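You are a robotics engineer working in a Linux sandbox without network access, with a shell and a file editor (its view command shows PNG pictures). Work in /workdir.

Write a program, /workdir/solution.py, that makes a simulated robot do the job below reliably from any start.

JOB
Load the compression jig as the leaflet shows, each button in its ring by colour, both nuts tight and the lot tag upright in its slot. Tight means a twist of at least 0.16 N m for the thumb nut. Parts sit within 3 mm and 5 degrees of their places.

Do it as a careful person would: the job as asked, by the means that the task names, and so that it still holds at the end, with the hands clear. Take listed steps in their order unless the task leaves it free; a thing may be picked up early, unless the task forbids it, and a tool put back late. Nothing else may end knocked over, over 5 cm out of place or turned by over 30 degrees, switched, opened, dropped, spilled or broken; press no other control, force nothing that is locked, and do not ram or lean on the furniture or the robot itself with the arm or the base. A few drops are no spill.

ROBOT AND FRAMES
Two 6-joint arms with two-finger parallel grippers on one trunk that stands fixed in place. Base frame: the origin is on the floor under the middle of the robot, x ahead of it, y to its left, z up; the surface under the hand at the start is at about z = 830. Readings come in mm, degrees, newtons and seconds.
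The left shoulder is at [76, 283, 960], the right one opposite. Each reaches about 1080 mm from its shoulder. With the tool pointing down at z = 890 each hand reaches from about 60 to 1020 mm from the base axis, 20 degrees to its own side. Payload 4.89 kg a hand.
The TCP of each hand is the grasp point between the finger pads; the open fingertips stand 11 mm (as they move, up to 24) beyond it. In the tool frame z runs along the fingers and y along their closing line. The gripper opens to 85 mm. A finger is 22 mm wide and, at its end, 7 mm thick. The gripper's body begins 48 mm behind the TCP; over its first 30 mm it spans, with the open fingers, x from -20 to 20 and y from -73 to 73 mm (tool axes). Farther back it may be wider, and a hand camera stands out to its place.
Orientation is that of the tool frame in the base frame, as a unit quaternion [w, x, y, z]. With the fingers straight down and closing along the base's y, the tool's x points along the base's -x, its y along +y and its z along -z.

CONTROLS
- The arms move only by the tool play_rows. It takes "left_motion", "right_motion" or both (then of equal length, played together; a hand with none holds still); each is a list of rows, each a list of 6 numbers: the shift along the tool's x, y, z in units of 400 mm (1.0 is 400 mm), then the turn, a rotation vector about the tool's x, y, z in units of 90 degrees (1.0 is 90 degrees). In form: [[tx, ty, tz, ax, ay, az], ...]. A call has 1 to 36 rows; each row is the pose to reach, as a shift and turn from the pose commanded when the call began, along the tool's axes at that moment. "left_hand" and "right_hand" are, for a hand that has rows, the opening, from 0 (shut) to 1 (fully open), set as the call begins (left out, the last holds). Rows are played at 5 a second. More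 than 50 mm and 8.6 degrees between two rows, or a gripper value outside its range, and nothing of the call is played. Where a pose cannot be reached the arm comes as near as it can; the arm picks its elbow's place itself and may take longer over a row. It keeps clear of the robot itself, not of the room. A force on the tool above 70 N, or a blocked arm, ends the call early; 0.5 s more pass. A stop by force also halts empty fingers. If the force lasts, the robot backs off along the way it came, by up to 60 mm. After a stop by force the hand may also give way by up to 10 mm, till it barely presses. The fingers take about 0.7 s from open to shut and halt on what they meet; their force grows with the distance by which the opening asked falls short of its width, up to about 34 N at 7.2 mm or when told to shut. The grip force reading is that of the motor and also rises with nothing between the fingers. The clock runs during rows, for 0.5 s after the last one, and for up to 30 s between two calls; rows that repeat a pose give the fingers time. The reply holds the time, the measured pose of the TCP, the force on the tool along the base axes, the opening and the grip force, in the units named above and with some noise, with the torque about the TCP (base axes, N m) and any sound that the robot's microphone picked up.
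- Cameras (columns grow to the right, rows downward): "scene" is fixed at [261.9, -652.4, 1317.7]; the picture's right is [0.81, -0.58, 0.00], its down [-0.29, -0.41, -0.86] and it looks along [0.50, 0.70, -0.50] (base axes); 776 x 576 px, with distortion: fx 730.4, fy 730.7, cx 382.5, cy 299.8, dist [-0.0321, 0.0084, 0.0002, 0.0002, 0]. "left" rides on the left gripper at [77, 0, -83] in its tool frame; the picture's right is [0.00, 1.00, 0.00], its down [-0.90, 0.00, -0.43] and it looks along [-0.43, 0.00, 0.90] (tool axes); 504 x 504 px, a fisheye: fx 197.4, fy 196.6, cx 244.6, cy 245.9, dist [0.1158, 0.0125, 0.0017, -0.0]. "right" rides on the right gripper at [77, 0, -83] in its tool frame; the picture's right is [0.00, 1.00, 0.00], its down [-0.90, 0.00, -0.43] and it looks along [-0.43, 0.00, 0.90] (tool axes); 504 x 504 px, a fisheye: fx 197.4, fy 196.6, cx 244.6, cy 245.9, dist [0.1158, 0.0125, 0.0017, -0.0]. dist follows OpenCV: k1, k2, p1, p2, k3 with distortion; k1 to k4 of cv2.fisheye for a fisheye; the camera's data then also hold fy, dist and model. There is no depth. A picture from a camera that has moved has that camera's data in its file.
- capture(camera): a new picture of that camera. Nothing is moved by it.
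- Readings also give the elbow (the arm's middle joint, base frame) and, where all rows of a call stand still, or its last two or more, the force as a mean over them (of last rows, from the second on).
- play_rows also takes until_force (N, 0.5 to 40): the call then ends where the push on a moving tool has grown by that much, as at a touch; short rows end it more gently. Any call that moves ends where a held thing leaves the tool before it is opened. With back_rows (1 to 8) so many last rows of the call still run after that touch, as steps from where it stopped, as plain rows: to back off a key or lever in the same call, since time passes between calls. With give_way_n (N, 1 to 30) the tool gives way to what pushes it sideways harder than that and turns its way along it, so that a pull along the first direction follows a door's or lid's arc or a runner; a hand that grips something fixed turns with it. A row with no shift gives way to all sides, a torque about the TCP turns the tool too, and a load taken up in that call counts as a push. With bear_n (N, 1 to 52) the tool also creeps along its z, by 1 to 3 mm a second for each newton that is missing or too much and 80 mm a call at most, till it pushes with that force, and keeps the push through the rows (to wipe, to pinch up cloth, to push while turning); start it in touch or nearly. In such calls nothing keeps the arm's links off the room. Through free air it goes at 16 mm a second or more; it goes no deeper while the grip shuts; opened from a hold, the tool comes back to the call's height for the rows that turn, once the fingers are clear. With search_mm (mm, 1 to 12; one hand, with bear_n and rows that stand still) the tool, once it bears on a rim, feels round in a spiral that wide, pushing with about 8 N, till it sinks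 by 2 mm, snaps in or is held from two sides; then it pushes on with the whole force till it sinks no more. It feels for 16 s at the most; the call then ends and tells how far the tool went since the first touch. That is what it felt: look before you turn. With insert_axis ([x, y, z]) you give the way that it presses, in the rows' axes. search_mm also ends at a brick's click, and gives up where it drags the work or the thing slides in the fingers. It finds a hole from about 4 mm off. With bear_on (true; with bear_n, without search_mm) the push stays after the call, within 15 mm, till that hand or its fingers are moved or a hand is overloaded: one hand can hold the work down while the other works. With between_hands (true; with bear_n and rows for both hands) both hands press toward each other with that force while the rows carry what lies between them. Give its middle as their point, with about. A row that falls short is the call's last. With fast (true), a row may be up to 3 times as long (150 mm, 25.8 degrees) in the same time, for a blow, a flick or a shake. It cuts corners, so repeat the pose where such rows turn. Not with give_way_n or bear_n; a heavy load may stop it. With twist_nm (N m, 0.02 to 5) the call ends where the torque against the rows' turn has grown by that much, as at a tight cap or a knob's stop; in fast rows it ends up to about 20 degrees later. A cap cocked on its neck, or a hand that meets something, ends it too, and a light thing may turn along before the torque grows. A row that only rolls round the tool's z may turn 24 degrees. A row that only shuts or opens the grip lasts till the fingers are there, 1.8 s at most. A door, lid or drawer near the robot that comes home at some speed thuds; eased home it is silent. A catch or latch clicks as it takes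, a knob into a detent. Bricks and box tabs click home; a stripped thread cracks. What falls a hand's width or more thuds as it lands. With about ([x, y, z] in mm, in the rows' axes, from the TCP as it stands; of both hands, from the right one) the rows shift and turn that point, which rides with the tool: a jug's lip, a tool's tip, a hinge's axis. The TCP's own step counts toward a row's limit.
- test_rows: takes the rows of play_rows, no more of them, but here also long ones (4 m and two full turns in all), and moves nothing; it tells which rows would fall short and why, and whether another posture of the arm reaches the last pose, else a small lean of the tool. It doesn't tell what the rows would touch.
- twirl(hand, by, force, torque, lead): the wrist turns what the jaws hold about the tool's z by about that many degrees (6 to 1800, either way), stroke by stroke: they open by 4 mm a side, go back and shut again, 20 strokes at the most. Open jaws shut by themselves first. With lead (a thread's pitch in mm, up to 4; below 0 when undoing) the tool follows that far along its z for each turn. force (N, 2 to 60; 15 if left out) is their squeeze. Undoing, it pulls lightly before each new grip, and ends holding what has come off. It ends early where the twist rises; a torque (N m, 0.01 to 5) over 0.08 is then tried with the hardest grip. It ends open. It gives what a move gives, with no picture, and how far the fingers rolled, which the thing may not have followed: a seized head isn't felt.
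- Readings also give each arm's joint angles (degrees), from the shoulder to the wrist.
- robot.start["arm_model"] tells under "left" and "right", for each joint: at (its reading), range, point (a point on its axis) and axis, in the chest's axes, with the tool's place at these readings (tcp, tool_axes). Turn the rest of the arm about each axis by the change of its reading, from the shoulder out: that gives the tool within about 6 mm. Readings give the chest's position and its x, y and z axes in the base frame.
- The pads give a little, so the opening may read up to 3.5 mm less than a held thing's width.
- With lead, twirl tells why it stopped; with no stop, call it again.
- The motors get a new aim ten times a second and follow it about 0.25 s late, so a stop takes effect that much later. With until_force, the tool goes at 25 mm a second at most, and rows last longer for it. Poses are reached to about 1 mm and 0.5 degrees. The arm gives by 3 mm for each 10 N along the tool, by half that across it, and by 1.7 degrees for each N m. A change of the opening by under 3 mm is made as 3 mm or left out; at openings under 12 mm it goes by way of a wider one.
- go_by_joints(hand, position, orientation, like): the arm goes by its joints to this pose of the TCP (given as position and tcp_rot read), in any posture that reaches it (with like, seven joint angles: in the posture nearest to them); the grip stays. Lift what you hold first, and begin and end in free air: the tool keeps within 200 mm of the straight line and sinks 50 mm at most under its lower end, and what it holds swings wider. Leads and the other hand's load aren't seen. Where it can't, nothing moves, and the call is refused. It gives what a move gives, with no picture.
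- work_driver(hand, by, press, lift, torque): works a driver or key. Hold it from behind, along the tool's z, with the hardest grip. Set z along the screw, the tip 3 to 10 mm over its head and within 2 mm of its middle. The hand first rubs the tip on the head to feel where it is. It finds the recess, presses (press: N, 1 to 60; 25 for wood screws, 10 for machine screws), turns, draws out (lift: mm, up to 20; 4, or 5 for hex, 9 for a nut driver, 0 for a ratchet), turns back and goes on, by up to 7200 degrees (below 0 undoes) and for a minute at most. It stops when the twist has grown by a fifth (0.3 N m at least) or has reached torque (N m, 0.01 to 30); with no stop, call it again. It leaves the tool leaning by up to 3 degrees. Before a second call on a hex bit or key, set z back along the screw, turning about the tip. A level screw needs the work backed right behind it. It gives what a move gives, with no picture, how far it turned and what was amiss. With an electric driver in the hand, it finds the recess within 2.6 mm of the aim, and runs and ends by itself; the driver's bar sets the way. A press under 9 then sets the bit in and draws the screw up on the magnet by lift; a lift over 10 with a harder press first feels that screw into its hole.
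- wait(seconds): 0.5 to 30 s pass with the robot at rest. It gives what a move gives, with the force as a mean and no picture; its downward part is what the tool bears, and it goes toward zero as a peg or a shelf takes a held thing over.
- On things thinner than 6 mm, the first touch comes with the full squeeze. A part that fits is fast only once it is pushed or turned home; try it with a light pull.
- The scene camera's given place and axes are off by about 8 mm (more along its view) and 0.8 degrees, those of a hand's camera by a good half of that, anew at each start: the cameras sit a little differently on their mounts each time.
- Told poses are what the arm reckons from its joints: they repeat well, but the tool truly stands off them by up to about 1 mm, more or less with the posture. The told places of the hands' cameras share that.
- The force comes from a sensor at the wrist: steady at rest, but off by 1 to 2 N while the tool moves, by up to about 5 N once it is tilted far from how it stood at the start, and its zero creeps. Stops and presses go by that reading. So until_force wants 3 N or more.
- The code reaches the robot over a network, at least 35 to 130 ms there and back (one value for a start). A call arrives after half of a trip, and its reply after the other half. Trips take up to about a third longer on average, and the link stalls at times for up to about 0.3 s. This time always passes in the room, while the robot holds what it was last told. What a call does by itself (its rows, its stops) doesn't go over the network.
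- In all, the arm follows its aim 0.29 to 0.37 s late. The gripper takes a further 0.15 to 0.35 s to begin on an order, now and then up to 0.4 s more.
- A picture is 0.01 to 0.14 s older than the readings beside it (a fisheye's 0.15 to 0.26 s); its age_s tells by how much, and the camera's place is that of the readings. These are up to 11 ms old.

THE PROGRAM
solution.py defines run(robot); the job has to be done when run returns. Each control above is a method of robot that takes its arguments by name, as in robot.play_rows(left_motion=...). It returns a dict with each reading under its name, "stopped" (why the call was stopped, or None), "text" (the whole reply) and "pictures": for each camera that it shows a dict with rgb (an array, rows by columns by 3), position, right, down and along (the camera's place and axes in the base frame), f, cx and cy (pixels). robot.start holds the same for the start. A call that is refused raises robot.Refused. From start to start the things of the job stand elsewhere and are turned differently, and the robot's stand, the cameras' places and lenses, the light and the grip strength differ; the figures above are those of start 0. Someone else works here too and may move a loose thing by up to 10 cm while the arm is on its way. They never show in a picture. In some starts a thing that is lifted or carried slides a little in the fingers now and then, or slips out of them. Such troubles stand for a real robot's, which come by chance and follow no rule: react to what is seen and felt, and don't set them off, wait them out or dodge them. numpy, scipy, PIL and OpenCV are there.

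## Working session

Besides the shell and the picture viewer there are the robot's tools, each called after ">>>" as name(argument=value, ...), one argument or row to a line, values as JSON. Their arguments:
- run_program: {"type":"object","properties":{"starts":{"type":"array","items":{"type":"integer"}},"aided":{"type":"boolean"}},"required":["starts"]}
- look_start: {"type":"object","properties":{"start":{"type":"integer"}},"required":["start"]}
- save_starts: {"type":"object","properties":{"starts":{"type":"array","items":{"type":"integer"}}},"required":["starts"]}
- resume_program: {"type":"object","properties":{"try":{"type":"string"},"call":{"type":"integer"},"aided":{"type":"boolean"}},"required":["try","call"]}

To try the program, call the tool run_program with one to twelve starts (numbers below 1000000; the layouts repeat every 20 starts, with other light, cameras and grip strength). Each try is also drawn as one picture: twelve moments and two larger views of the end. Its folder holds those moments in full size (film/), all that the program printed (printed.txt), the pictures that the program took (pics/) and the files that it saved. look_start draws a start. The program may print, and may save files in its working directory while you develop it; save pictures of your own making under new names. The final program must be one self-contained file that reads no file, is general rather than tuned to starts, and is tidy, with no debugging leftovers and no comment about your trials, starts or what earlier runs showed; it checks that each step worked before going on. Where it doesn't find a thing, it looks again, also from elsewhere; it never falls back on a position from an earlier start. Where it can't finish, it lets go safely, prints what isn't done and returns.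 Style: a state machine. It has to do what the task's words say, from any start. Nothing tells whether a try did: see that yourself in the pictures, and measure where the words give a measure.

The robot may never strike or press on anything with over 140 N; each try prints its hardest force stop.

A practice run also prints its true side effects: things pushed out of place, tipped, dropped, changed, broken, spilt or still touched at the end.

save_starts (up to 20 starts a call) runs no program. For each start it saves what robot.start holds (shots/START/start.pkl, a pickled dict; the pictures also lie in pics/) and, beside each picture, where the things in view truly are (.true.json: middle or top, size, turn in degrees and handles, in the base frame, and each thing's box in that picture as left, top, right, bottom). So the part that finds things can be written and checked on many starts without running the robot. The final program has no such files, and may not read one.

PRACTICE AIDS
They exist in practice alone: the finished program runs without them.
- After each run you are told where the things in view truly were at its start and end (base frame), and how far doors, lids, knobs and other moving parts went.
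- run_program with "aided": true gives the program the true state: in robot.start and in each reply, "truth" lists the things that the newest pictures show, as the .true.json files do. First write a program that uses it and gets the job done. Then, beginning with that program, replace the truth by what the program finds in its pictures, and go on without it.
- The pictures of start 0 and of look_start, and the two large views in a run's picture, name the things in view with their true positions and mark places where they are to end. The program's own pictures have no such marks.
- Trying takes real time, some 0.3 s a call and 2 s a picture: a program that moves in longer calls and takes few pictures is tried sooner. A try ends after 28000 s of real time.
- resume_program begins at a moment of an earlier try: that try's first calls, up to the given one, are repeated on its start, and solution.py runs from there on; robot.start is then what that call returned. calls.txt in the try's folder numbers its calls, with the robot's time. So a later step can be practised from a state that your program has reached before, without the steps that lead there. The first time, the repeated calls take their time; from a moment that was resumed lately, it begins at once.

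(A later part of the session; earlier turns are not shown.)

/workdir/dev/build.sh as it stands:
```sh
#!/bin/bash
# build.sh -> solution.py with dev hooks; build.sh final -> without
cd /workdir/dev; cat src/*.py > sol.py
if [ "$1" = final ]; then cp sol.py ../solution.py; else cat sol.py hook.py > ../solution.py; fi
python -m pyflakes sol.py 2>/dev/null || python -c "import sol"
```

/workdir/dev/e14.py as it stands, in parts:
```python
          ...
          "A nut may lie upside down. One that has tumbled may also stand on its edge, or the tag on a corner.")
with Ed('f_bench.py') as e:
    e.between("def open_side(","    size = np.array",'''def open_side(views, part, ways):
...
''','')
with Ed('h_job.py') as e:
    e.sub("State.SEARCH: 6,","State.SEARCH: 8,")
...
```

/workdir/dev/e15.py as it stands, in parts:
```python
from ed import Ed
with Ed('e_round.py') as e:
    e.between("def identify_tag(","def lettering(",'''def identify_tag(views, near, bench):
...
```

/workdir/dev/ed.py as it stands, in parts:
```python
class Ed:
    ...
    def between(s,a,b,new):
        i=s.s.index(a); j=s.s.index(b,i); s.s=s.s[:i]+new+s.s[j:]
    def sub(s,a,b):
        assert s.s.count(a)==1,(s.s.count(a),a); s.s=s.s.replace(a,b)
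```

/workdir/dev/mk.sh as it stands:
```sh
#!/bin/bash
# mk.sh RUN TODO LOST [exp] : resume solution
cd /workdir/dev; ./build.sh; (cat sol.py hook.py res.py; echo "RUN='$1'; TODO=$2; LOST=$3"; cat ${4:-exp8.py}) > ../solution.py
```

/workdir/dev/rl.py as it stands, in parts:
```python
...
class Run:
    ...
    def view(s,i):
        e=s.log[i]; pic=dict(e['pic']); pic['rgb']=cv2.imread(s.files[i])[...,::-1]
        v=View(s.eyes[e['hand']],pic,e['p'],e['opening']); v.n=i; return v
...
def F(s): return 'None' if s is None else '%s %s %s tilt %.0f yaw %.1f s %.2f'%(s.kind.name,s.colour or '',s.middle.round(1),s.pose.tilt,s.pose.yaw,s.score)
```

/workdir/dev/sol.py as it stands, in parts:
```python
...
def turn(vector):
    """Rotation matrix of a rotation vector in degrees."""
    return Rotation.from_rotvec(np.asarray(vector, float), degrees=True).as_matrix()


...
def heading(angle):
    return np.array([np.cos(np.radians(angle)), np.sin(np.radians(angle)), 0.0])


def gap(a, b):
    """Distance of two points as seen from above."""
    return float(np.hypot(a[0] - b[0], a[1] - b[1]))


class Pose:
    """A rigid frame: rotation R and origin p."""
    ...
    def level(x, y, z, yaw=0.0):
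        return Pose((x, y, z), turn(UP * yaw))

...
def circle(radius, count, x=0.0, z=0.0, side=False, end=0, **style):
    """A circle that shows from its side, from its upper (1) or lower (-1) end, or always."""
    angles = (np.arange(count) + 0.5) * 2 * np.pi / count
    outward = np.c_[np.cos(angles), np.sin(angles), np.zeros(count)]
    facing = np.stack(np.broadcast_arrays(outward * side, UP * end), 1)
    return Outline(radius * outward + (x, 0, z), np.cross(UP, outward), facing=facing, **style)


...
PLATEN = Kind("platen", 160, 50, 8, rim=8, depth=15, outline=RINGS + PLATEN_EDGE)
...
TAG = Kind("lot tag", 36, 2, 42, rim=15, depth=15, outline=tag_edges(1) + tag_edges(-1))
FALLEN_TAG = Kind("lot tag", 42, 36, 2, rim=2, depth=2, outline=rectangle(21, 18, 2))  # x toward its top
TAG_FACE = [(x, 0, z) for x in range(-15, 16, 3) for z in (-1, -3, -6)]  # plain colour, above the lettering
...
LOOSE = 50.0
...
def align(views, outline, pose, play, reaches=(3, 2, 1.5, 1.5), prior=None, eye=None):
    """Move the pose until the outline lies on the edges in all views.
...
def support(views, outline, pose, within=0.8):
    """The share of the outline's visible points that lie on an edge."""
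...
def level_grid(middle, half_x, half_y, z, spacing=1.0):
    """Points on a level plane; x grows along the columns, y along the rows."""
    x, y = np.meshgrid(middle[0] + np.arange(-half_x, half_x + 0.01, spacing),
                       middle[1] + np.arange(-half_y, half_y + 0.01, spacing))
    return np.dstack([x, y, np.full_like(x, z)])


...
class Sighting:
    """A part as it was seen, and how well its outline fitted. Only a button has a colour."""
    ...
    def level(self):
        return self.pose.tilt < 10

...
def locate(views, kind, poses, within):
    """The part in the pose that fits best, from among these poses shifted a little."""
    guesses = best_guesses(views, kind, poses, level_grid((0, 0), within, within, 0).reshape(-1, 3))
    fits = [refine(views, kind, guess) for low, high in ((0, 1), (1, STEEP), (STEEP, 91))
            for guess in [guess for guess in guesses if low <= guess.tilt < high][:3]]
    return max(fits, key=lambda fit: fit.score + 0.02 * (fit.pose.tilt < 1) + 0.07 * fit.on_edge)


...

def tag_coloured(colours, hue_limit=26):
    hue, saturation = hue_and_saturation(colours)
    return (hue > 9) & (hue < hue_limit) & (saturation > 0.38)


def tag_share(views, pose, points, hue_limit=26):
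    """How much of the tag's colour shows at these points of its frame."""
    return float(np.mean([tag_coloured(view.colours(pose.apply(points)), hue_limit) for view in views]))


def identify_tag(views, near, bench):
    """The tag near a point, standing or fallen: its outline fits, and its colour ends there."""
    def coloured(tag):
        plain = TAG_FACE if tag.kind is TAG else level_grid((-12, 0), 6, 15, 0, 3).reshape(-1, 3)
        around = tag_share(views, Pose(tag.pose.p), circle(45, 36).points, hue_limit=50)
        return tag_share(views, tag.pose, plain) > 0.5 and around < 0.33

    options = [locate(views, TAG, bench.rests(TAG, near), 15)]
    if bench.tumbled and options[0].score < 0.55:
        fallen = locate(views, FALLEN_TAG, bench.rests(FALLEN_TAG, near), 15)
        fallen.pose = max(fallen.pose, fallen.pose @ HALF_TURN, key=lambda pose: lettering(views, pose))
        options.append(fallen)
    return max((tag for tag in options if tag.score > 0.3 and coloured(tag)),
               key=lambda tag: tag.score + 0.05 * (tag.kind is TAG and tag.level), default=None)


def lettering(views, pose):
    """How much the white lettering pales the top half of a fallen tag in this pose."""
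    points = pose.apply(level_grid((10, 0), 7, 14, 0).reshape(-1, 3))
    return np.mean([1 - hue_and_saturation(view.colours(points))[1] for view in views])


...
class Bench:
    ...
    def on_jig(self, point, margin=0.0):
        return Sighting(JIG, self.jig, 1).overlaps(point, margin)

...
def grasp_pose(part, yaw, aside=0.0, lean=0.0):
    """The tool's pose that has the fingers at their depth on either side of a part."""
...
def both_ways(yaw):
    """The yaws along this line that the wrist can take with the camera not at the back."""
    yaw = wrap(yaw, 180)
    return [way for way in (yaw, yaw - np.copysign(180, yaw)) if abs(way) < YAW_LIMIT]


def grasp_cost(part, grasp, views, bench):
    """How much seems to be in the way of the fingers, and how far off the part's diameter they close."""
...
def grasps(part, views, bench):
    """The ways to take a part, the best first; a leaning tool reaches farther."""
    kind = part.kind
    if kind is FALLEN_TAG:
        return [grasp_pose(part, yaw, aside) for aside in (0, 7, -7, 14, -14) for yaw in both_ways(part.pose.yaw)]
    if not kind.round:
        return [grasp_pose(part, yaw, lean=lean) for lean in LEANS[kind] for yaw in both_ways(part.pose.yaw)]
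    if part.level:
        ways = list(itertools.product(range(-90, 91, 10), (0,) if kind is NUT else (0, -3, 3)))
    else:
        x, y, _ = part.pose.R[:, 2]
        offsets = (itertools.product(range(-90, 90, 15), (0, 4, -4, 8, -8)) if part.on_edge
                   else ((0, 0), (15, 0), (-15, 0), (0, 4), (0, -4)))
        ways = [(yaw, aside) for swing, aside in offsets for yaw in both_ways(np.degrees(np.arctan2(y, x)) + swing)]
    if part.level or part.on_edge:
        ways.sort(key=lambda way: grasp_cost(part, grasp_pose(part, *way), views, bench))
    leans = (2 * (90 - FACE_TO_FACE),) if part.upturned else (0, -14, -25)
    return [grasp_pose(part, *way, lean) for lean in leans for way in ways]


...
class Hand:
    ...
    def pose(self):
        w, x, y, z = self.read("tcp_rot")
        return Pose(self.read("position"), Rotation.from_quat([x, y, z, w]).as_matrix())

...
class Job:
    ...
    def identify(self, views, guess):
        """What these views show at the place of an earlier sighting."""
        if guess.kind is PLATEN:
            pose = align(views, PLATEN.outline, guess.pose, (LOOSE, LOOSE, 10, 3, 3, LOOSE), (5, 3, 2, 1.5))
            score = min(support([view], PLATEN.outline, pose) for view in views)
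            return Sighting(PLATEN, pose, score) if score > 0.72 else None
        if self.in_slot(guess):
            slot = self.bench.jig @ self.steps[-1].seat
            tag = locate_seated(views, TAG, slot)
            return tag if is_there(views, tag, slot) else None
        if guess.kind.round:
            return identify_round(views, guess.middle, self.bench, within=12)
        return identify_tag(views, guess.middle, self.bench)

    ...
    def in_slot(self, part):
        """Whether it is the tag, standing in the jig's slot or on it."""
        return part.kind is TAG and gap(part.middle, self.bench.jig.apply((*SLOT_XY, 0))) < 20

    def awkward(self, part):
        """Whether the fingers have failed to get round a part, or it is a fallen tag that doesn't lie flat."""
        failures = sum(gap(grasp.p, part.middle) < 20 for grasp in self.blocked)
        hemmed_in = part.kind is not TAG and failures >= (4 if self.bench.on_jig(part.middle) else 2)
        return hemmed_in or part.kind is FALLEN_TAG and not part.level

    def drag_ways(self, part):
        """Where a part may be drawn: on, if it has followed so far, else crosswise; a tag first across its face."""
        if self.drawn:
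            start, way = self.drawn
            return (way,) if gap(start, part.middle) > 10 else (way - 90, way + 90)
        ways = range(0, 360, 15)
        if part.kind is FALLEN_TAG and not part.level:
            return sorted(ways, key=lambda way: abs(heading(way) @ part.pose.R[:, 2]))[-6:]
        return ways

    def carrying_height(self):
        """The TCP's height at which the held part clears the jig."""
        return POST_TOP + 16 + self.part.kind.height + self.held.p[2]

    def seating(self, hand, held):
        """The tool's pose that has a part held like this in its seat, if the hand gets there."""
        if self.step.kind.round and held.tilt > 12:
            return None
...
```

>>> resume_program(
  try="072_start210",
  call=642,
  aided=true,
)

```text
start 210: the program ran to its end; ended at 2706 s after 321 calls; force stops 0; side effects: none; picture: runs/074_start210/film.png
truly, at the start (base frame, mm): compression jig middle [780.0, 100.0, 865.0], turned -90.0 degrees; steel spacer middle [844.0, 234.0, 843.0], turned -99.0 degrees; steel spacer middle [873.0, 48.0, 835.0], turned -77.0 degrees; test button middle [864.0, 350.0, 844.0], turned -179.0 degrees; test button middle [751.0, 395.0, 844.0], turned 75.0 degrees; test button middle [688.0, 442.0, 841.0], turned 148.0 degrees; platen middle [722.0, -117.0, 850.0], turned -92.0 degrees; steel spacer middle [700.0, 207.0, 835.0], turned 2.0 degrees; steel spacer middle [624.0, 102.0, 835.0], turned 44.0 degrees; test button middle [799.0, 224.0, 842.0], turned 30.0 degrees; test button middle [892.0, 275.0, 842.0], turned 49.0 degrees; test button middle [858.0, 483.0, 836.0], turned -153.0 degrees; platen middle [810.0, -121.0, 850.0], turned -92.0 degrees; lot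 tag middle [813.0, -246.0, 859.0], turned -2.0 degrees; thumb nut middle [591.0, -263.0, 838.0], turned -63.0 degrees; thumb nut middle [873.0, -326.0, 838.0], turned 123.0 degrees
truly, at the end (base frame, mm): compression jig middle [780.0, 100.0, 865.0], turned -90.0 degrees; steel spacer middle [780.0, 34.0, 853.0], turned -166.0 degrees; steel spacer middle [780.0, 34.0, 873.0], turned 157.0 degrees; platen middle [779.0, 100.0, 885.0], turned 90.0 degrees; platen middle [780.0, 100.0, 864.0], turned 90.0 degrees; lot tag middle [708.0, 0.0, 836.0], turned 37.0 degrees; thumb nut middle [780.0, 166.0, 898.0], turned -41.0 degrees; thumb nut middle [780.0, 34.0, 898.0], turned 111.0 degrees; parts board middle [790.0, 340.0, 834.0], turned -90.0 degrees
lot tag at -62 mm, 0 mm over the base: something is in the way of the fingers
lot tag at -62 mm, 0 mm over the base: something is in the way of the fingers
lot tag at -62 mm, 0 mm over the base: the part is not between the fingers
lot tag at -62 mm, 0 mm over the base: something is in the way of the fingers
lot tag at -62 mm, 0 mm over the base: something is in the way of the fingers
lot tag at -62 mm, 0 mm over the base: giving up at SEARCH
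Not done: lot tag at -62 mm, 0 mm over the base
```

```bash
cd /workdir; grep -v "^   [0-9]" runs/074_start210/trace.txt | grep -v "jig \[\|NEXT" | cut -c1-170 | head -150; grep -A4 "== DRAG" runs/074_start210/trace.txt | grep "bear_n\|until" | cut -c1-120
```

```text
== FIND [lot tag at -62 mm, 0 mm over the base] view 0 cpu 1
== SEARCH [lot tag at -62 mm, 0 mm over the base] view 0 cpu 1
  stock lot tag  [765.7  -0.8 843.9] tilt 30 yaw 89.0 s 0.62
  stock spacer  [736.2 149.6 841.5] tilt 25 yaw 3.2 s 0.20
== FIND [lot tag at -62 mm, 0 mm over the base] view 5 cpu 23
    identify_tag -> lot tag  [765.6   0.  842.6] tilt 33 yaw 88.2 s 0.38
== DRAG [lot tag at -62 mm, 0 mm over the base] view 9 cpu 25
== FIND [lot tag at -62 mm, 0 mm over the base] view 9 cpu 25
    identify_tag -> None
== FIND [lot tag at -62 mm, 0 mm over the base] view 13 cpu 28
== SEARCH [lot tag at -62 mm, 0 mm over the base] view 13 cpu 28
  stock spacer  [736.2 149.6 841.5] tilt 25 yaw 3.2 s 0.20
  stock lot tag  [765.5  -2.6 841.3] tilt 42 yaw 89.1 s 0.51
  stock button  [677.5 -30.7 844.4] tilt 90 yaw -2.9 s 0.28
== FIND [lot tag at -62 mm, 0 mm over the base] view 18 cpu 46
    identify_round -> None
== FIND [lot tag at -62 mm, 0 mm over the base] view 22 cpu 47
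    identify_tag -> lot tag  [765.4  -0.7 843.6] tilt 27 yaw 87.6 s 0.36
== DRAG [lot tag at -62 mm, 0 mm over the base] view 26 cpu 50
== FIND [lot tag at -62 mm, 0 mm over the base] view 26 cpu 50
    identify_tag -> None
== FIND [lot tag at -62 mm, 0 mm over the base] view 30 cpu 52
== SEARCH [lot tag at -62 mm, 0 mm over the base] view 30 cpu 52
  stock lot tag  [758.4  -0.5 844.1] tilt 31 yaw 87.7 s 0.63
  stock spacer  [734.2 148.1 853.6] tilt 34 yaw 5.5 s 0.22
== FIND [lot tag at -62 mm, 0 mm over the base] view 35 cpu 68
    identify_tag -> lot tag  [758.7   0.2 842.1] tilt 33 yaw 88.3 s 0.44
== DRAG [lot tag at -62 mm, 0 mm over the base] view 39 cpu 70
== FIND [lot tag at -62 mm, 0 mm over the base] view 39 cpu 70
    identify_tag -> None
== FIND [lot tag at -62 mm, 0 mm over the base] view 43 cpu 73
== SEARCH [lot tag at -62 mm, 0 mm over the base] view 43 cpu 73
  stock spacer  [734.2 148.1 853.6] tilt 34 yaw 5.5 s 0.22
  stock lot tag  [758.6  -0.9 843.5] tilt 29 yaw 88.8 s 0.47
== FIND [lot tag at -62 mm, 0 mm over the base] view 48 cpu 91
    identify_tag -> lot tag  [758.5  -0.5 843.9] tilt 28 yaw 88.3 s 0.41
== DRAG [lot tag at -62 mm, 0 mm over the base] view 52 cpu 93
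== FIND [lot tag at -62 mm, 0 mm over the base] view 52 cpu 93
    identify_tag -> None
== FIND [lot tag at -62 mm, 0 mm over the base] view 56 cpu 95
== SEARCH [lot tag at -62 mm, 0 mm over the base] view 56 cpu 95
  stock lot tag  [751.3   0.1 843. ] tilt 31 yaw 89.0 s 0.63
  stock spacer  [734.3 148.1 853.6] tilt 39 yaw 7.9 s 0.21
== FIND [lot tag at -62 mm, 0 mm over the base] view 61 cpu 116
    identify_tag -> lot tag  [751.   -0.4 843.5] tilt 28 yaw 88.6 s 0.52
== DRAG [lot tag at -62 mm, 0 mm over the base] view 65 cpu 118
== FIND [lot tag at -62 mm, 0 mm over the base] view 65 cpu 118
    identify_tag -> None
== FIND [lot tag at -62 mm, 0 mm over the base] view 69 cpu 121
== SEARCH [lot tag at -62 mm, 0 mm over the base] view 69 cpu 121
  stock spacer  [734.3 148.1 853.6] tilt 39 yaw 7.9 s 0.21
  stock lot tag  [751.1   0.4 843.2] tilt 34 yaw 89.4 s 0.55
== FIND [lot tag at -62 mm, 0 mm over the base] view 74 cpu 135
    identify_tag -> lot tag  [751.2   0.5 842.4] tilt 32 yaw 89.2 s 0.57
== DRAG [lot tag at -62 mm, 0 mm over the base] view 78 cpu 137
== FIND [lot tag at -62 mm, 0 mm over the base] view 78 cpu 137
    identify_tag -> lot tag  [724.7  -6.1 844.6] tilt 14 yaw 95.7 s 0.69
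== DRAG [lot tag at -62 mm, 0 mm over the base] view 82 cpu 139
== FIND [lot tag at -62 mm, 0 mm over the base] view 82 cpu 139
    identify_tag -> lot tag  [713.6  -1.2 843.5] tilt 26 yaw 117.0 s 0.70
== DRAG [lot tag at -62 mm, 0 mm over the base] view 86 cpu 142
== FIND [lot tag at -62 mm, 0 mm over the base] view 86 cpu 142
    identify_tag -> None
== FIND [lot tag at -62 mm, 0 mm over the base] view 90 cpu 144
== SEARCH [lot tag at -62 mm, 0 mm over the base] view 90 cpu 144
  stock spacer  [734.3 148.1 853.6] tilt 39 yaw 7.9 s 0.21
  stock lot tag  [712.3  -0.7 842.2] tilt 24 yaw 120.2 s 0.68
== FIND [lot tag at -62 mm, 0 mm over the base] view 95 cpu 160
    identify_tag -> lot tag  [712.2  -0.8 843.1] tilt 25 yaw 120.5 s 0.70
== DRAG [lot tag at -62 mm, 0 mm over the base] view 99 cpu 162
== FIND [lot tag at -62 mm, 0 mm over the base] view 99 cpu 162
    identify_tag -> lot tag  [710.3  -1.2 835.8] tilt 8 yaw 127.4 s 0.74
== PICK [lot tag at -62 mm, 0 mm over the base] view 103 cpu 165
!! SETBACK something is in the way of the fingers
== RECOVER [lot tag at -62 mm, 0 mm over the base] view 103 cpu 165
== FIND [lot tag at -62 mm, 0 mm over the base] view 103 cpu 165
    identify_tag -> lot tag  [710.5  -1.2 836.3] tilt 9 yaw 127.7 s 0.75
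== PICK [lot tag at -62 mm, 0 mm over the base] view 105 cpu 166
!! SETBACK something is in the way of the fingers
== RECOVER [lot tag at -62 mm, 0 mm over the base] view 105 cpu 166
== FIND [lot tag at -62 mm, 0 mm over the base] view 105 cpu 166
    identify_tag -> lot tag  [710.4  -1.3 835.6] tilt 8 yaw 127.7 s 0.75
== DRAG [lot tag at -62 mm, 0 mm over the base] view 107 cpu 167
== FIND [lot tag at -62 mm, 0 mm over the base] view 107 cpu 167
    identify_tag -> lot tag  [690.    7.2 876.4] tilt 22 yaw -57.4 s 0.32
== PICK [lot tag at -62 mm, 0 mm over the base] view 109 cpu 169
!! SETBACK the part is not between the fingers
  held [-2.8  0.   9.1] tilt 22.0
== RECOVER [lot tag at -62 mm, 0 mm over the base] view 109 cpu 169
== SEARCH [lot tag at -62 mm, 0 mm over the base] view 109 cpu 169
  stock spacer  [734.3 148.1 853.6] tilt 39 yaw 7.9 s 0.21
  stock lot tag  [707.9  -0.8 836. ] tilt 10 yaw 127.6 s 0.75
== FIND [lot tag at -62 mm, 0 mm over the base] view 114 cpu 185
    identify_tag -> lot tag  [707.8  -1.  836.2] tilt 9 yaw 127.1 s 0.73
== PICK [lot tag at -62 mm, 0 mm over the base] view 116 cpu 187
!! SETBACK something is in the way of the fingers
== RECOVER [lot tag at -62 mm, 0 mm over the base] view 116 cpu 187
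== FIND [lot tag at -62 mm, 0 mm over the base] view 116 cpu 187
    identify_tag -> lot tag  [707.8  -0.9 835.4] tilt 7 yaw 127.7 s 0.74
== PICK [lot tag at -62 mm, 0 mm over the base] view 118 cpu 188
!! SETBACK something is in the way of the fingers
== RECOVER [lot tag at -62 mm, 0 mm over the base] view 118 cpu 188
== FIND [lot tag at -62 mm, 0 mm over the base] view 118 cpu 188
    identify_tag -> lot tag  [707.5  -1.1 835.9] tilt 8 yaw 127.6 s 0.76
== DRAG [lot tag at -62 mm, 0 mm over the base] view 120 cpu 189
== FIND [lot tag at -62 mm, 0 mm over the base] view 120 cpu 189
    identify_tag -> None
== FIND [lot tag at -62 mm, 0 mm over the base] view 122 cpu 191
== FINISH [lot tag at -62 mm, 0 mm over the base] view 122 cpu 191
END cpu 191
   23 play_ r [765.3  -0.1 886.2] w 0.0 F [-2.7 -1.8  2.3] {'until_force': 4.0}  TOUCH
   24 play_ r [765.9 -30.4 869.9] w 0.0 F [-1.3 -0.7  0.2] {'bear_n': 4}  
   64 play_ r [765.   -1.  874.6] w 0.0 F [-1.5 -1.7  1.3] {'until_force': 4.0}  TOUCH
   65 play_ r [735.2  -0.2 874.1] w 0.0 F [-0.5 -1.6  2.6] {'bear_n': 4}  
   94 play_ r [758.6   0.4 884.6] w 0.0 F [-1.6 -1.5  1.6] {'until_force': 4.0}  TOUCH
   95 play_ r [758.8 -29.8 868. ] w 0.0 F [-1.3 -0.9  0.6] {'bear_n': 4}  
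   126 play_ r [758.7  -0.1 875.4] w 0.0 F [-1.9 -1.8  1.3] {'until_force': 4.0}  TOUCH
   127 play_ r [729.5  -1.2 873.7] w 0.0 F [-0.4 -1.9  2.7] {'bear_n': 4}  
   156 play_ r [750.8  -0.9 870.3] w 0.0 F [-1.1 -2.   1.4] {'until_force': 4.0}  TOUCH
   157 play_ r [751.1 -30.  861.4] w 0.0 F [-2.1  1.7  3.8] {'bear_n': 4}  
   187 play_ r [751.8   0.5 873.9] w 0.0 F [-2.4 -1.3  2.2] {'until_force': 4.0}  TOUCH
   188 play_ r [721.6   0.4 873.7] w 0.0 F [-1.6 -1.5  2.8] {'bear_n': 4}  
   200 play_ r [724.8  -5.9 872.8] w 0.0 F [-2.  -1.   1.7] {'until_force': 4.0}  TOUCH
   201 play_ r [695.3  -6.1 860.8] w 0.0 F [-1.9 -1.3  0.7] {'bear_n': 4}  
   213 play_ r [713.9  -1.  870.7] w 0.0 F [-2.7 -0.9  2.2] {'until_force': 4.0}  TOUCH
   214 play_ r [683.7  -0.9 855.6] w 0.0 F [-2.4 -1.   0.6] {'bear_n': 4}  
   243 play_ r [712.3  -0.7 863.5] w 0.0 F [-2.5 -1.2  0.7] {'until_force': 4.0}  
   269 play_ r [710.7  -1.1 862.1] w 0.0 F [-2.4 -0.7  1.9] {'until_force': 4.0}  TOUCH
   270 play_ r [681.3  -1.  857.5] w 0.0 F [-2.1 -0.9  0.6] {'bear_n': 4}  
   313 play_ r [707.5  -0.6 860.9] w 0.0 F [-2.1 -0.7  2.4] {'until_force': 4.0}  TOUCH
   314 play_ r [707.3  28.9 856.2] w 0.0 F [-2.  -1.5  2.6] {'bear_n': 4}  
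```

```bash
cd /workdir/dev
cat > e16.py <<'E'
from ed import Ed
with Ed('e_round.py') as e:
    e.between("    def coloured(tag):","    options = [locate(views, TAG",'''    def plausible(tag):
        plain = TAG_FACE if tag.kind is TAG else level_grid((-12, 0), 6, 15, 0, 3).reshape(-1, 3)
        around = tag_share(views, Pose(tag.pose.p), circle(45, 36).points, hue_limit=50)
        least = 0.4 if tag.kind is TAG and not tag.level else 0.3
        return tag.score > least and tag_share(views, tag.pose, plain) > 0.5 and around < 0.33

''')
    e.between("    return max((tag for tag in options","def lettering(",'''    return max(filter(plausible, options), default=None,
               key=lambda tag: tag.score + 0.05 * (tag.kind is TAG and tag.level))


''')
with Ed('f_bench.py') as e:
    e.sub('''        return [grasp_pose(part, yaw, aside) for aside in (0, 7, -7, 14, -14) for yaw in both_ways(part.pose.yaw)]
''','''        poses = [grasp_pose(part, yaw, aside) for aside in (0, 7, -7, 14, -14) for yaw in both_ways(part.pose.yaw)]
        return poses if part.pose.tilt < 5 else sorted(poses, key=lambda pose: grasp_cost(part, pose, views, bench))
''')
with Ed('h_job.py') as e:
    e.between("    def awkward(","    def drag_ways(",'''    def awkward(self, part):
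        """Whether the fingers have failed to get round a part, or it is a fallen tag that they can't take square."""
        failures = sum(gap(grasp.p, part.middle) < 20 for grasp in self.blocked)
        hemmed_in = part.kind is not TAG and failures >= (4 if self.bench.on_jig(part.middle) else 2)
        return hemmed_in or part.kind is FALLEN_TAG and (part.pose.tilt > 55 or abs(part.pose.R[2, 1]) > 0.2)

''')
    e.sub("gap(start, part.middle) > 10","gap(start, part.middle) > 5")
E
python e16.py; ./mk.sh 072_start210 "[14]" "(752,56,930)"; awk 'length>118' sol.py
```

```text
(no output)
```

>>> resume_program(
  try="072_start210",
  call=642,
  aided=true,
)

```text
start 210: the program ran to its end; ended at 2000 s after 70 calls; force stops 0; side effects: none; picture: runs/075_start210/film.png
truly, at the start (base frame, mm): compression jig middle [780.0, 100.0, 865.0], turned -90.0 degrees; steel spacer middle [844.0, 234.0, 843.0], turned -99.0 degrees; steel spacer middle [873.0, 48.0, 835.0], turned -77.0 degrees; test button middle [864.0, 350.0, 844.0], turned -179.0 degrees; test button middle [751.0, 395.0, 844.0], turned 75.0 degrees; test button middle [688.0, 442.0, 841.0], turned 148.0 degrees; platen middle [722.0, -117.0, 850.0], turned -92.0 degrees; steel spacer middle [700.0, 207.0, 835.0], turned 2.0 degrees; steel spacer middle [624.0, 102.0, 835.0], turned 44.0 degrees; test button middle [799.0, 224.0, 842.0], turned 30.0 degrees; test button middle [892.0, 275.0, 842.0], turned 49.0 degrees; test button middle [858.0, 483.0, 836.0], turned -153.0 degrees; platen middle [810.0, -121.0, 850.0], turned -92.0 degrees; lot tag middle [813.0, -246.0, 859.0], turned -2.0 degrees; thumb nut middle [591.0, -263.0, 838.0], turned -63.0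 degrees; thumb nut middle [873.0, -326.0, 838.0], turned 123.0 degrees
truly, at the end (base frame, mm): compression jig middle [780.0, 100.0, 865.0], turned -90.0 degrees; steel spacer middle [780.0, 34.0, 853.0], turned -166.0 degrees; steel spacer middle [780.0, 34.0, 873.0], turned 157.0 degrees; platen middle [779.0, 100.0, 885.0], turned 90.0 degrees; platen middle [780.0, 100.0, 864.0], turned 90.0 degrees; lot tag middle [733.0, 162.0, 869.0], turned 90.0 degrees; thumb nut middle [780.0, 166.0, 898.0], turned -41.0 degrees; thumb nut middle [780.0, 34.0, 898.0], turned 111.0 degrees; parts board middle [790.0, 340.0, 834.0], turned -90.0 degrees
```

```bash
cd /workdir/dev; ./mk.sh 072_start206 "[11]" "(793,50,930)"
```

```text
(no output)
```

>>> resume_program(
  try="072_start206",
  call=539,
  aided=true,
)

```text
start 206: the program ran to its end; ended at 2030 s after 281 calls; force stops 0; side effects: none; picture: runs/076_start206/film.png
truly, at the start (base frame, mm): compression jig middle [780.0, 100.0, 865.0], turned -90.0 degrees; steel spacer middle [870.0, 131.0, 835.0], turned 20.0 degrees; steel spacer middle [629.0, 400.0, 835.0], turned 162.0 degrees; test button middle [834.0, 316.0, 844.0], turned -91.0 degrees; test button middle [778.0, 317.0, 844.0], turned -91.0 degrees; test button middle [664.0, 344.0, 840.0], turned 38.0 degrees; platen middle [753.0, -130.0, 850.0], turned -84.0 degrees; steel spacer middle [899.0, 210.0, 835.0], turned -105.0 degrees; steel spacer middle [603.0, 62.0, 835.0], turned -85.0 degrees; test button middle [756.0, 231.0, 844.0], turned -6.0 degrees; test button middle [809.0, 249.0, 844.0], turned -115.0 degrees; test button middle [802.0, 430.0, 843.0], turned 9.0 degrees; platen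 middle [841.0, -121.0, 850.0], turned -84.0 degrees; lot tag middle [861.0, -245.0, 859.0], turned 6.0 degrees; thumb nut middle [701.0, -272.0, 842.0], turned 113.0 degrees; thumb nut middle [665.0, -343.0, 838.0], turned -180.0 degrees
truly, at the end (base frame, mm): compression jig middle [780.0, 100.0, 865.0], turned -90.0 degrees; steel spacer middle [781.0, 166.0, 873.0], turned 89.0 degrees; steel spacer middle [780.0, 166.0, 853.0], turned -41.0 degrees; test button middle [780.0, 136.0, 854.0], turned 119.0 degrees; test button middle [781.0, 99.0, 854.0], turned -31.0 degrees; test button middle [780.0, 64.0, 854.0], turned 74.0 degrees; platen middle [780.0, 100.0, 864.0], turned 90.0 degrees; steel spacer middle [780.0, 34.0, 873.0], turned -12.0 degrees; steel spacer middle [780.0, 34.0, 853.0], turned -45.0 degrees; test button middle [781.0, 136.0, 875.0], turned -166.0 degrees; test button middle [780.0, 101.0, 875.0], turned -25.0 degrees; test button middle [779.0, 65.0, 875.0], turned 12.0 degrees; platen middle [885.0, -20.0, 834.0], turned 2.0 degrees; lot tag middle [859.0, -273.0, 859.0], turned 2.0 degrees; thumb nut middle [696.0, -277.0, 842.0], turned 103.0 degrees; thumb nut middle [665.0, -343.0, 838.0], turned -180.0 degrees
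platen at +0 mm, 33 mm over the base: something is in the way of the fingers
platen at +0 mm, 33 mm over the base: something is in the way of the fingers
platen at +0 mm, 33 mm over the base: something is in the way of the fingers
platen at +0 mm, 33 mm over the base: something is in the way of the fingers
platen at +0 mm, 33 mm over the base: something is in the way of the fingers
platen at +0 mm, 33 mm over the base: something is in the way of the fingers
platen at +0 mm, 33 mm over the base: the part is not between the fingers
platen at +0 mm, 33 mm over the base: stopped in row 1 (right hand): the held thing left the tool; the commanded pose is now the measured one
platen at +0 mm, 33 mm over the base: something is in the way of the fingers
platen at +0 mm, 33 mm over the base: something is in the way of the fingers
platen at +0 mm, 33 mm over the base: something is in the way of the fingers
platen at +0 mm, 33 mm over the base: something is in the way of the fingers
platen at +0 mm, 33 mm over the base: giving up at PICK
Not done: platen at +0 mm, 33 mm over the base
```

```bash
cd /workdir; d=$(ls -d runs/*_start206 | tail -1); grep -v "^   [0-9]" $d/trace.txt | grep -v "jig \[\|NEXT\|stock [stl]" | cut -c1-170 | head -90; grep -A4 "== DRAG\|== PICK" $d/trace.txt | grep "bear_n\|until" | cut -c1-120
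```

```text
== FIND [platen at +0 mm, 33 mm over the base] view 0 cpu 1
  part None
== SEARCH [platen at +0 mm, 33 mm over the base] view 0 cpu 1
  stock platen  [811.4  -2.3 843.9] tilt 0 yaw 5.3 s 0.68
== FIND [platen at +0 mm, 33 mm over the base] view 5 cpu 22
  part platen  [811.2  -1.6 847.2] tilt 25 yaw 5.0 s 0.89
== PICK [platen at +0 mm, 33 mm over the base] view 7 cpu 22
!! SETBACK something is in the way of the fingers
== RECOVER [platen at +0 mm, 33 mm over the base] view 7 cpu 22
== FIND [platen at +0 mm, 33 mm over the base] view 7 cpu 22
  part platen  [811.3  -1.5 846.7] tilt 26 yaw 5.0 s 0.88
== PICK [platen at +0 mm, 33 mm over the base] view 11 cpu 23
!! SETBACK something is in the way of the fingers
== RECOVER [platen at +0 mm, 33 mm over the base] view 11 cpu 23
== FIND [platen at +0 mm, 33 mm over the base] view 11 cpu 23
  part platen  [811.2  -1.7 847.1] tilt 26 yaw 4.9 s 0.88
== DRAG [platen at +0 mm, 33 mm over the base] view 15 cpu 23
== FIND [platen at +0 mm, 33 mm over the base] view 15 cpu 23
  part None
== FIND [platen at +0 mm, 33 mm over the base] view 19 cpu 23
  part None
== SEARCH [platen at +0 mm, 33 mm over the base] view 19 cpu 23
  stock platen  [812.2  -3.5 842.2] tilt 0 yaw 5.5 s 0.66
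== FIND [platen at +0 mm, 33 mm over the base] view 24 cpu 40
  part None
== FIND [platen at +0 mm, 33 mm over the base] view 26 cpu 40
  part None
== SEARCH [platen at +0 mm, 33 mm over the base] view 26 cpu 40
  stock platen  [812.4  -3.  839.9] tilt 0 yaw 5.6 s 0.57
== FIND [platen at +0 mm, 33 mm over the base] view 31 cpu 60
  part None
== FIND [platen at +0 mm, 33 mm over the base] view 33 cpu 60
  part None
== SEARCH [platen at +0 mm, 33 mm over the base] view 33 cpu 60
  stock platen  [812.6  -3.2 839.6] tilt 1 yaw 5.5 s 0.56
== FIND [platen at +0 mm, 33 mm over the base] view 38 cpu 83
  part platen  [811.6  -2.8 846.1] tilt 30 yaw 4.7 s 0.85
== PICK [platen at +0 mm, 33 mm over the base] view 40 cpu 83
!! SETBACK something is in the way of the fingers
== RECOVER [platen at +0 mm, 33 mm over the base] view 40 cpu 83
== FIND [platen at +0 mm, 33 mm over the base] view 40 cpu 83
  part platen  [811.7  -2.8 846.2] tilt 31 yaw 4.7 s 0.89
== PICK [platen at +0 mm, 33 mm over the base] view 44 cpu 83
!! SETBACK something is in the way of the fingers
== RECOVER [platen at +0 mm, 33 mm over the base] view 44 cpu 83
== FIND [platen at +0 mm, 33 mm over the base] view 44 cpu 83
  part platen  [811.6  -2.8 846.2] tilt 31 yaw 4.7 s 0.84
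== DRAG [platen at +0 mm, 33 mm over the base] view 48 cpu 83
== FIND [platen at +0 mm, 33 mm over the base] view 48 cpu 84
  part platen  [840.3  -4.9 844.7] tilt 27 yaw 3.5 s 0.86
== PICK [platen at +0 mm, 33 mm over the base] view 52 cpu 84
!! SETBACK something is in the way of the fingers
== RECOVER [platen at +0 mm, 33 mm over the base] view 52 cpu 84
== FIND [platen at +0 mm, 33 mm over the base] view 52 cpu 84
  part platen  [840.2  -4.8 845. ] tilt 27 yaw 3.5 s 0.87
== PICK [platen at +0 mm, 33 mm over the base] view 56 cpu 84
!! SETBACK something is in the way of the fingers
== RECOVER [platen at +0 mm, 33 mm over the base] view 56 cpu 84
== FIND [platen at +0 mm, 33 mm over the base] view 56 cpu 84
  part platen  [840.   -5.1 844.9] tilt 27 yaw 3.5 s 0.86
== DRAG [platen at +0 mm, 33 mm over the base] view 60 cpu 84
== FIND [platen at +0 mm, 33 mm over the base] view 60 cpu 84
  part platen  [868.   -6.7 844. ] tilt 24 yaw 3.5 s 0.84
== PICK [platen at +0 mm, 33 mm over the base] view 64 cpu 84
!! SETBACK the part is not between the fingers
  held [-1.   0.  12.7] tilt 25.6
== RECOVER [platen at +0 mm, 33 mm over the base] view 64 cpu 84
== SEARCH [platen at +0 mm, 33 mm over the base] view 64 cpu 84
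  stock platen  [868.4 -12.3 844.2] tilt 1 yaw 3.5 s 0.55
== FIND [platen at +0 mm, 33 mm over the base] view 69 cpu 101
  part platen  [868.5 -11.  843. ] tilt 21 yaw 3.5 s 0.89
== PICK [platen at +0 mm, 33 mm over the base] view 71 cpu 101
!! SETBACK stopped in row 1 (right hand): the held thing left the tool; the commanded pose is now the measured one
  held [-1.3  0.  14.2] tilt 22.9
== RECOVER [platen at +0 mm, 33 mm over the base] view 71 cpu 101
== SEARCH [platen at +0 mm, 33 mm over the base] view 71 cpu 101
  stock platen  [870.1 -20.1 834.3] tilt 0 yaw 2.2 s 1.00
== FIND [platen at +0 mm, 33 mm over the base] view 76 cpu 121
  part platen  [870.  -20.4 834.5] tilt 1 yaw 2.1 s 0.96
== PICK [platen at +0 mm, 33 mm over the base] view 78 cpu 121
!! SETBACK something is in the way of the fingers
== RECOVER [platen at +0 mm, 33 mm over the base] view 78 cpu 121
== FIND [platen at +0 mm, 33 mm over the base] view 78 cpu 121
  part platen  [870.  -20.2 834.1] tilt 1 yaw 2.1 s 0.98
== PICK [platen at +0 mm, 33 mm over the base] view 80 cpu 121
!! SETBACK something is in the way of the fingers
== RECOVER [platen at +0 mm, 33 mm over the base] view 80 cpu 121
== FIND [platen at +0 mm, 33 mm over the base] view 80 cpu 121
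  part platen  [869.8 -20.4 834.1] tilt 0 yaw 2.1 s 0.97
== DRAG [platen at +0 mm, 33 mm over the base] view 82 cpu 121
   19 play_ r [811.6  -1.7 885.9] w 64.4 F [ 0.9 -0.3  0.8] {'until_force': 4.0}  TOUCH
   30 play_ r [808.6  -1.5 887.6] w 64.4 F [0.1 0.3 0.4] {'until_force': 4.0}  TOUCH
   41 play_ r [810.9  -2.2 877. ] w 0.0 F [-0.1  0.2  0.2] {'until_force': 4.0}  TOUCH
   42 play_ r [810.8 -30.1 861.9] w 0.0 F [-0.6  4.9  6.8] {'bear_n': 10}  
   96 play_ r [811.9  -2.5 886. ] w 64.0 F [ 0.9 -0.2  1.1] {'until_force': 4.0}  TOUCH
   107 play_ r [808.7  -3.2 887.6] w 64.0 F [-0.1  0.4  0.7] {'until_force': 4.0}  TOUCH
   118 play_ r [811.5  -2.8 880.8] w 0.0 F [ 0.1 -0.3 -0.5] {'until_force': 4.0}  TOUCH
   119 play_ r [841.1  -5.  878.7] w 0.0 F [-5.4 -5.7 10.5] {'bear_n': 10}  
   131 play_ r [840.2  -4.9 866.1] w 64.0 F [ 0.5 -0.3  0.2] {'until_force': 4.0}  TOUCH
   142 play_ r [837.4  -4.5 867.2] w 64.0 F [-0.4 -0.5  1.1] {'until_force': 4.0}  TOUCH
   153 play_ r [839.9  -5.1 878.7] w 0.0 F [-0.5 -0.9  0.5] {'until_force': 4.0}  TOUCH
   154 play_ r [869.3  -4.7 876. ] w 0.0 F [-2.9  0.3  6.2] {'bear_n': 10}  
   166 play_ r [865.2  -6.3 860. ] w 64.0 F [-0.3 -0.2 -0.4] {'until_force': 4.0}  
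   187 play_ r [865.2 -11.  860.6] w 64.4 F [ 0.1  0.2 -0.3] {'until_force': 4.0}  
   207 play_ r [869.6 -19.7 855.9] w 64.4 F [0.5 0.1 0.7] {'until_force': 4.0}  TOUCH
   214 play_ r [866.5 -19.6 857.3] w 64.4 F [-0.4 -0.2  0.8] {'until_force': 4.0}  TOUCH
   221 play_ r [869.4 -20.8 861.7] w 0.0 F [ 0.5  0.  -0.3] {'until_force': 4.0}  TOUCH
   222 play_ r [883.7 -20.6 861.9] w 0.0 F [-5.4  1.7  9.6] {'bear_n': 10}  
   244 play_ r [880.1 -19.6 857.2] w 64.0 F [-0.1 -0.3  1.1] {'until_force': 4.0}  TOUCH
   251 play_ r [877.9 -20.3 858.4] w 64.0 F [-0.9 -0.5  0.4] {'until_force': 4.0}  TOUCH
   259 play_ r [882.5 -20.5 862.1] w 0.0 F [ 0.2 -0.2  0.4] {'until_force': 4.0}  TOUCH
   260 play_ r [885.5 -20.4 862. ] w 0.0 F [-4.7  1.1  9.8] {'bear_n': 10}  
```

```bash
cd /workdir/dev; cat > e17.py <<'E'
from ed import Ed
with Ed('h_job.py') as e:
    e.between("    def drag_ways(","    def carrying_height(",'''    def drag_ways(self, part):
        """Where a part may be drawn: crosswise if it hasn't followed, and on if it has but still leans.

        A tag that stands or leans is first drawn across its face.
        """
        if self.drawn:
            start, way = self.drawn
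            if gap(start, part.middle) < 5:
                return way - 90, way + 90
            if not part.level:
                return way,
        ways = range(0, 360, 15)
        if part.kind is FALLEN_TAG and not part.level:
            return sorted(ways, key=lambda way: abs(heading(way) @ part.pose.R[:, 2]))[-6:]
        return ways

''')
    e.sub("                return way,\n","                return [way]\n")
    e.sub("                return way - 90, way + 90\n","                return [way - 90, way + 90]\n")
    e.between('''            pose = align(views, PLATEN.outline, guess.pose''','''        if self.in_slot(guess):''','''            return identify_platen(views, guess.pose)
''')
with Ed('e_round.py') as e:
    e.sub("def tag_coloured(",'''def identify_platen(views, near):
    """The platen near this pose, if there is one; it may lean to either side."""
    for lean in (0, -25, 25):
        guess = near @ Pose(R=turn((lean, 0, 0)))
        pose = align(views, PLATEN.outline, guess, (LOOSE, LOOSE, 10, 3, 3, LOOSE), (5, 3, 2, 1.5))
        score = min(support([view], PLATEN.outline, pose) for view in views)
        if score > 0.72:
            return Sighting(PLATEN, pose, score)
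    return None


def tag_coloured(''')
E
python e17.py; ./mk.sh 072_start206 "[11]" "(793,50,930)"; awk 'length>118' sol.py
cat > z2.py <<'E'
from rl import *
r=Run('076_start206')
for g,p in (((24,25),(812.2,-3.5,846.2,5.5)),((31,32),(812.4,-3,843.9,5.6)),((15,16,17,18),(811.2,-31.7,851,4.9))):
    print(F(identify_platen([r.view(i) for i in g],Pose.level(*p))))
E
python z2.py
```

```text
platen  [811.6  -3.  846.3] tilt 31 yaw 4.7 s 0.84
platen  [811.6  -2.9 846.6] tilt 31 yaw 4.7 s 0.84
None
```

>>> resume_program(
  try="072_start206",
  call=539,
  aided=true,
)

```text
start 206: the program ran to its end; ended at 1896 s after 239 calls; force stops 0; side effects: none; picture: runs/077_start206/film.png
truly, at the start (base frame, mm): compression jig middle [780.0, 100.0, 865.0], turned -90.0 degrees; steel spacer middle [870.0, 131.0, 835.0], turned 20.0 degrees; steel spacer middle [629.0, 400.0, 835.0], turned 162.0 degrees; test button middle [834.0, 316.0, 844.0], turned -91.0 degrees; test button middle [778.0, 317.0, 844.0], turned -91.0 degrees; test button middle [664.0, 344.0, 840.0], turned 38.0 degrees; platen middle [753.0, -130.0, 850.0], turned -84.0 degrees; steel spacer middle [899.0, 210.0, 835.0], turned -105.0 degrees; steel spacer middle [603.0, 62.0, 835.0], turned -85.0 degrees; test button middle [756.0, 231.0, 844.0], turned -6.0 degrees; test button middle [809.0, 249.0, 844.0], turned -115.0 degrees; test button middle [802.0, 430.0, 843.0], turned 9.0 degrees; platen middle [841.0, -121.0, 850.0], turned -84.0 degrees; lot tag middle [861.0, -245.0, 859.0], turned 6.0 degrees; thumb nut middle [701.0, -272.0, 842.0], turned 113.0 degrees; thumb nut middle [665.0, -343.0, 838.0], turned -180.0 degrees
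truly, at the end (base frame, mm): compression jig middle [780.0, 100.0, 865.0], turned -90.0 degrees; steel spacer middle [780.0, 166.0, 873.0], turned 89.0 degrees; steel spacer middle [780.0, 166.0, 853.0], turned -41.0 degrees; test button middle [780.0, 136.0, 854.0], turned 119.0 degrees; test button middle [781.0, 99.0, 854.0], turned -31.0 degrees; test button middle [780.0, 64.0, 854.0], turned 74.0 degrees; platen middle [780.0, 100.0, 864.0], turned 90.0 degrees; steel spacer middle [780.0, 34.0, 873.0], turned -12.0 degrees; steel spacer middle [780.0, 34.0, 853.0], turned -45.0 degrees; test button middle [781.0, 136.0, 875.0], turned -166.0 degrees; test button middle [780.0, 100.0, 875.0], turned -25.0 degrees; test button middle [779.0, 65.0, 875.0], turned 11.0 degrees; platen middle [884.0, -23.0, 834.0], turned 1.0 degrees; lot tag middle [860.0, -273.0, 859.0], turned 1.0 degrees; thumb nut middle [697.0, -277.0, 842.0], turned 102.0 degrees; thumb nut middle [665.0, -343.0, 838.0], turned -180.0 degrees
platen at +0 mm, 33 mm over the base: something is in the way of the fingers
platen at +0 mm, 33 mm over the base: something is in the way of the fingers
platen at +0 mm, 33 mm over the base: something is in the way of the fingers
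platen at +0 mm, 33 mm over the base: something is in the way of the fingers
platen at +0 mm, 33 mm over the base: something is in the way of the fingers
platen at +0 mm, 33 mm over the base: something is in the way of the fingers
platen at +0 mm, 33 mm over the base: the part is not between the fingers
platen at +0 mm, 33 mm over the base: something is in the way of the fingers
platen at +0 mm, 33 mm over the base: something is in the way of the fingers
platen at +0 mm, 33 mm over the base: something is in the way of the fingers
platen at +0 mm, 33 mm over the base: something is in the way of the fingers
platen at +0 mm, 33 mm over the base: something is in the way of the fingers
platen at +0 mm, 33 mm over the base: giving up at PICK
Not done: platen at +0 mm, 33 mm over the base
```

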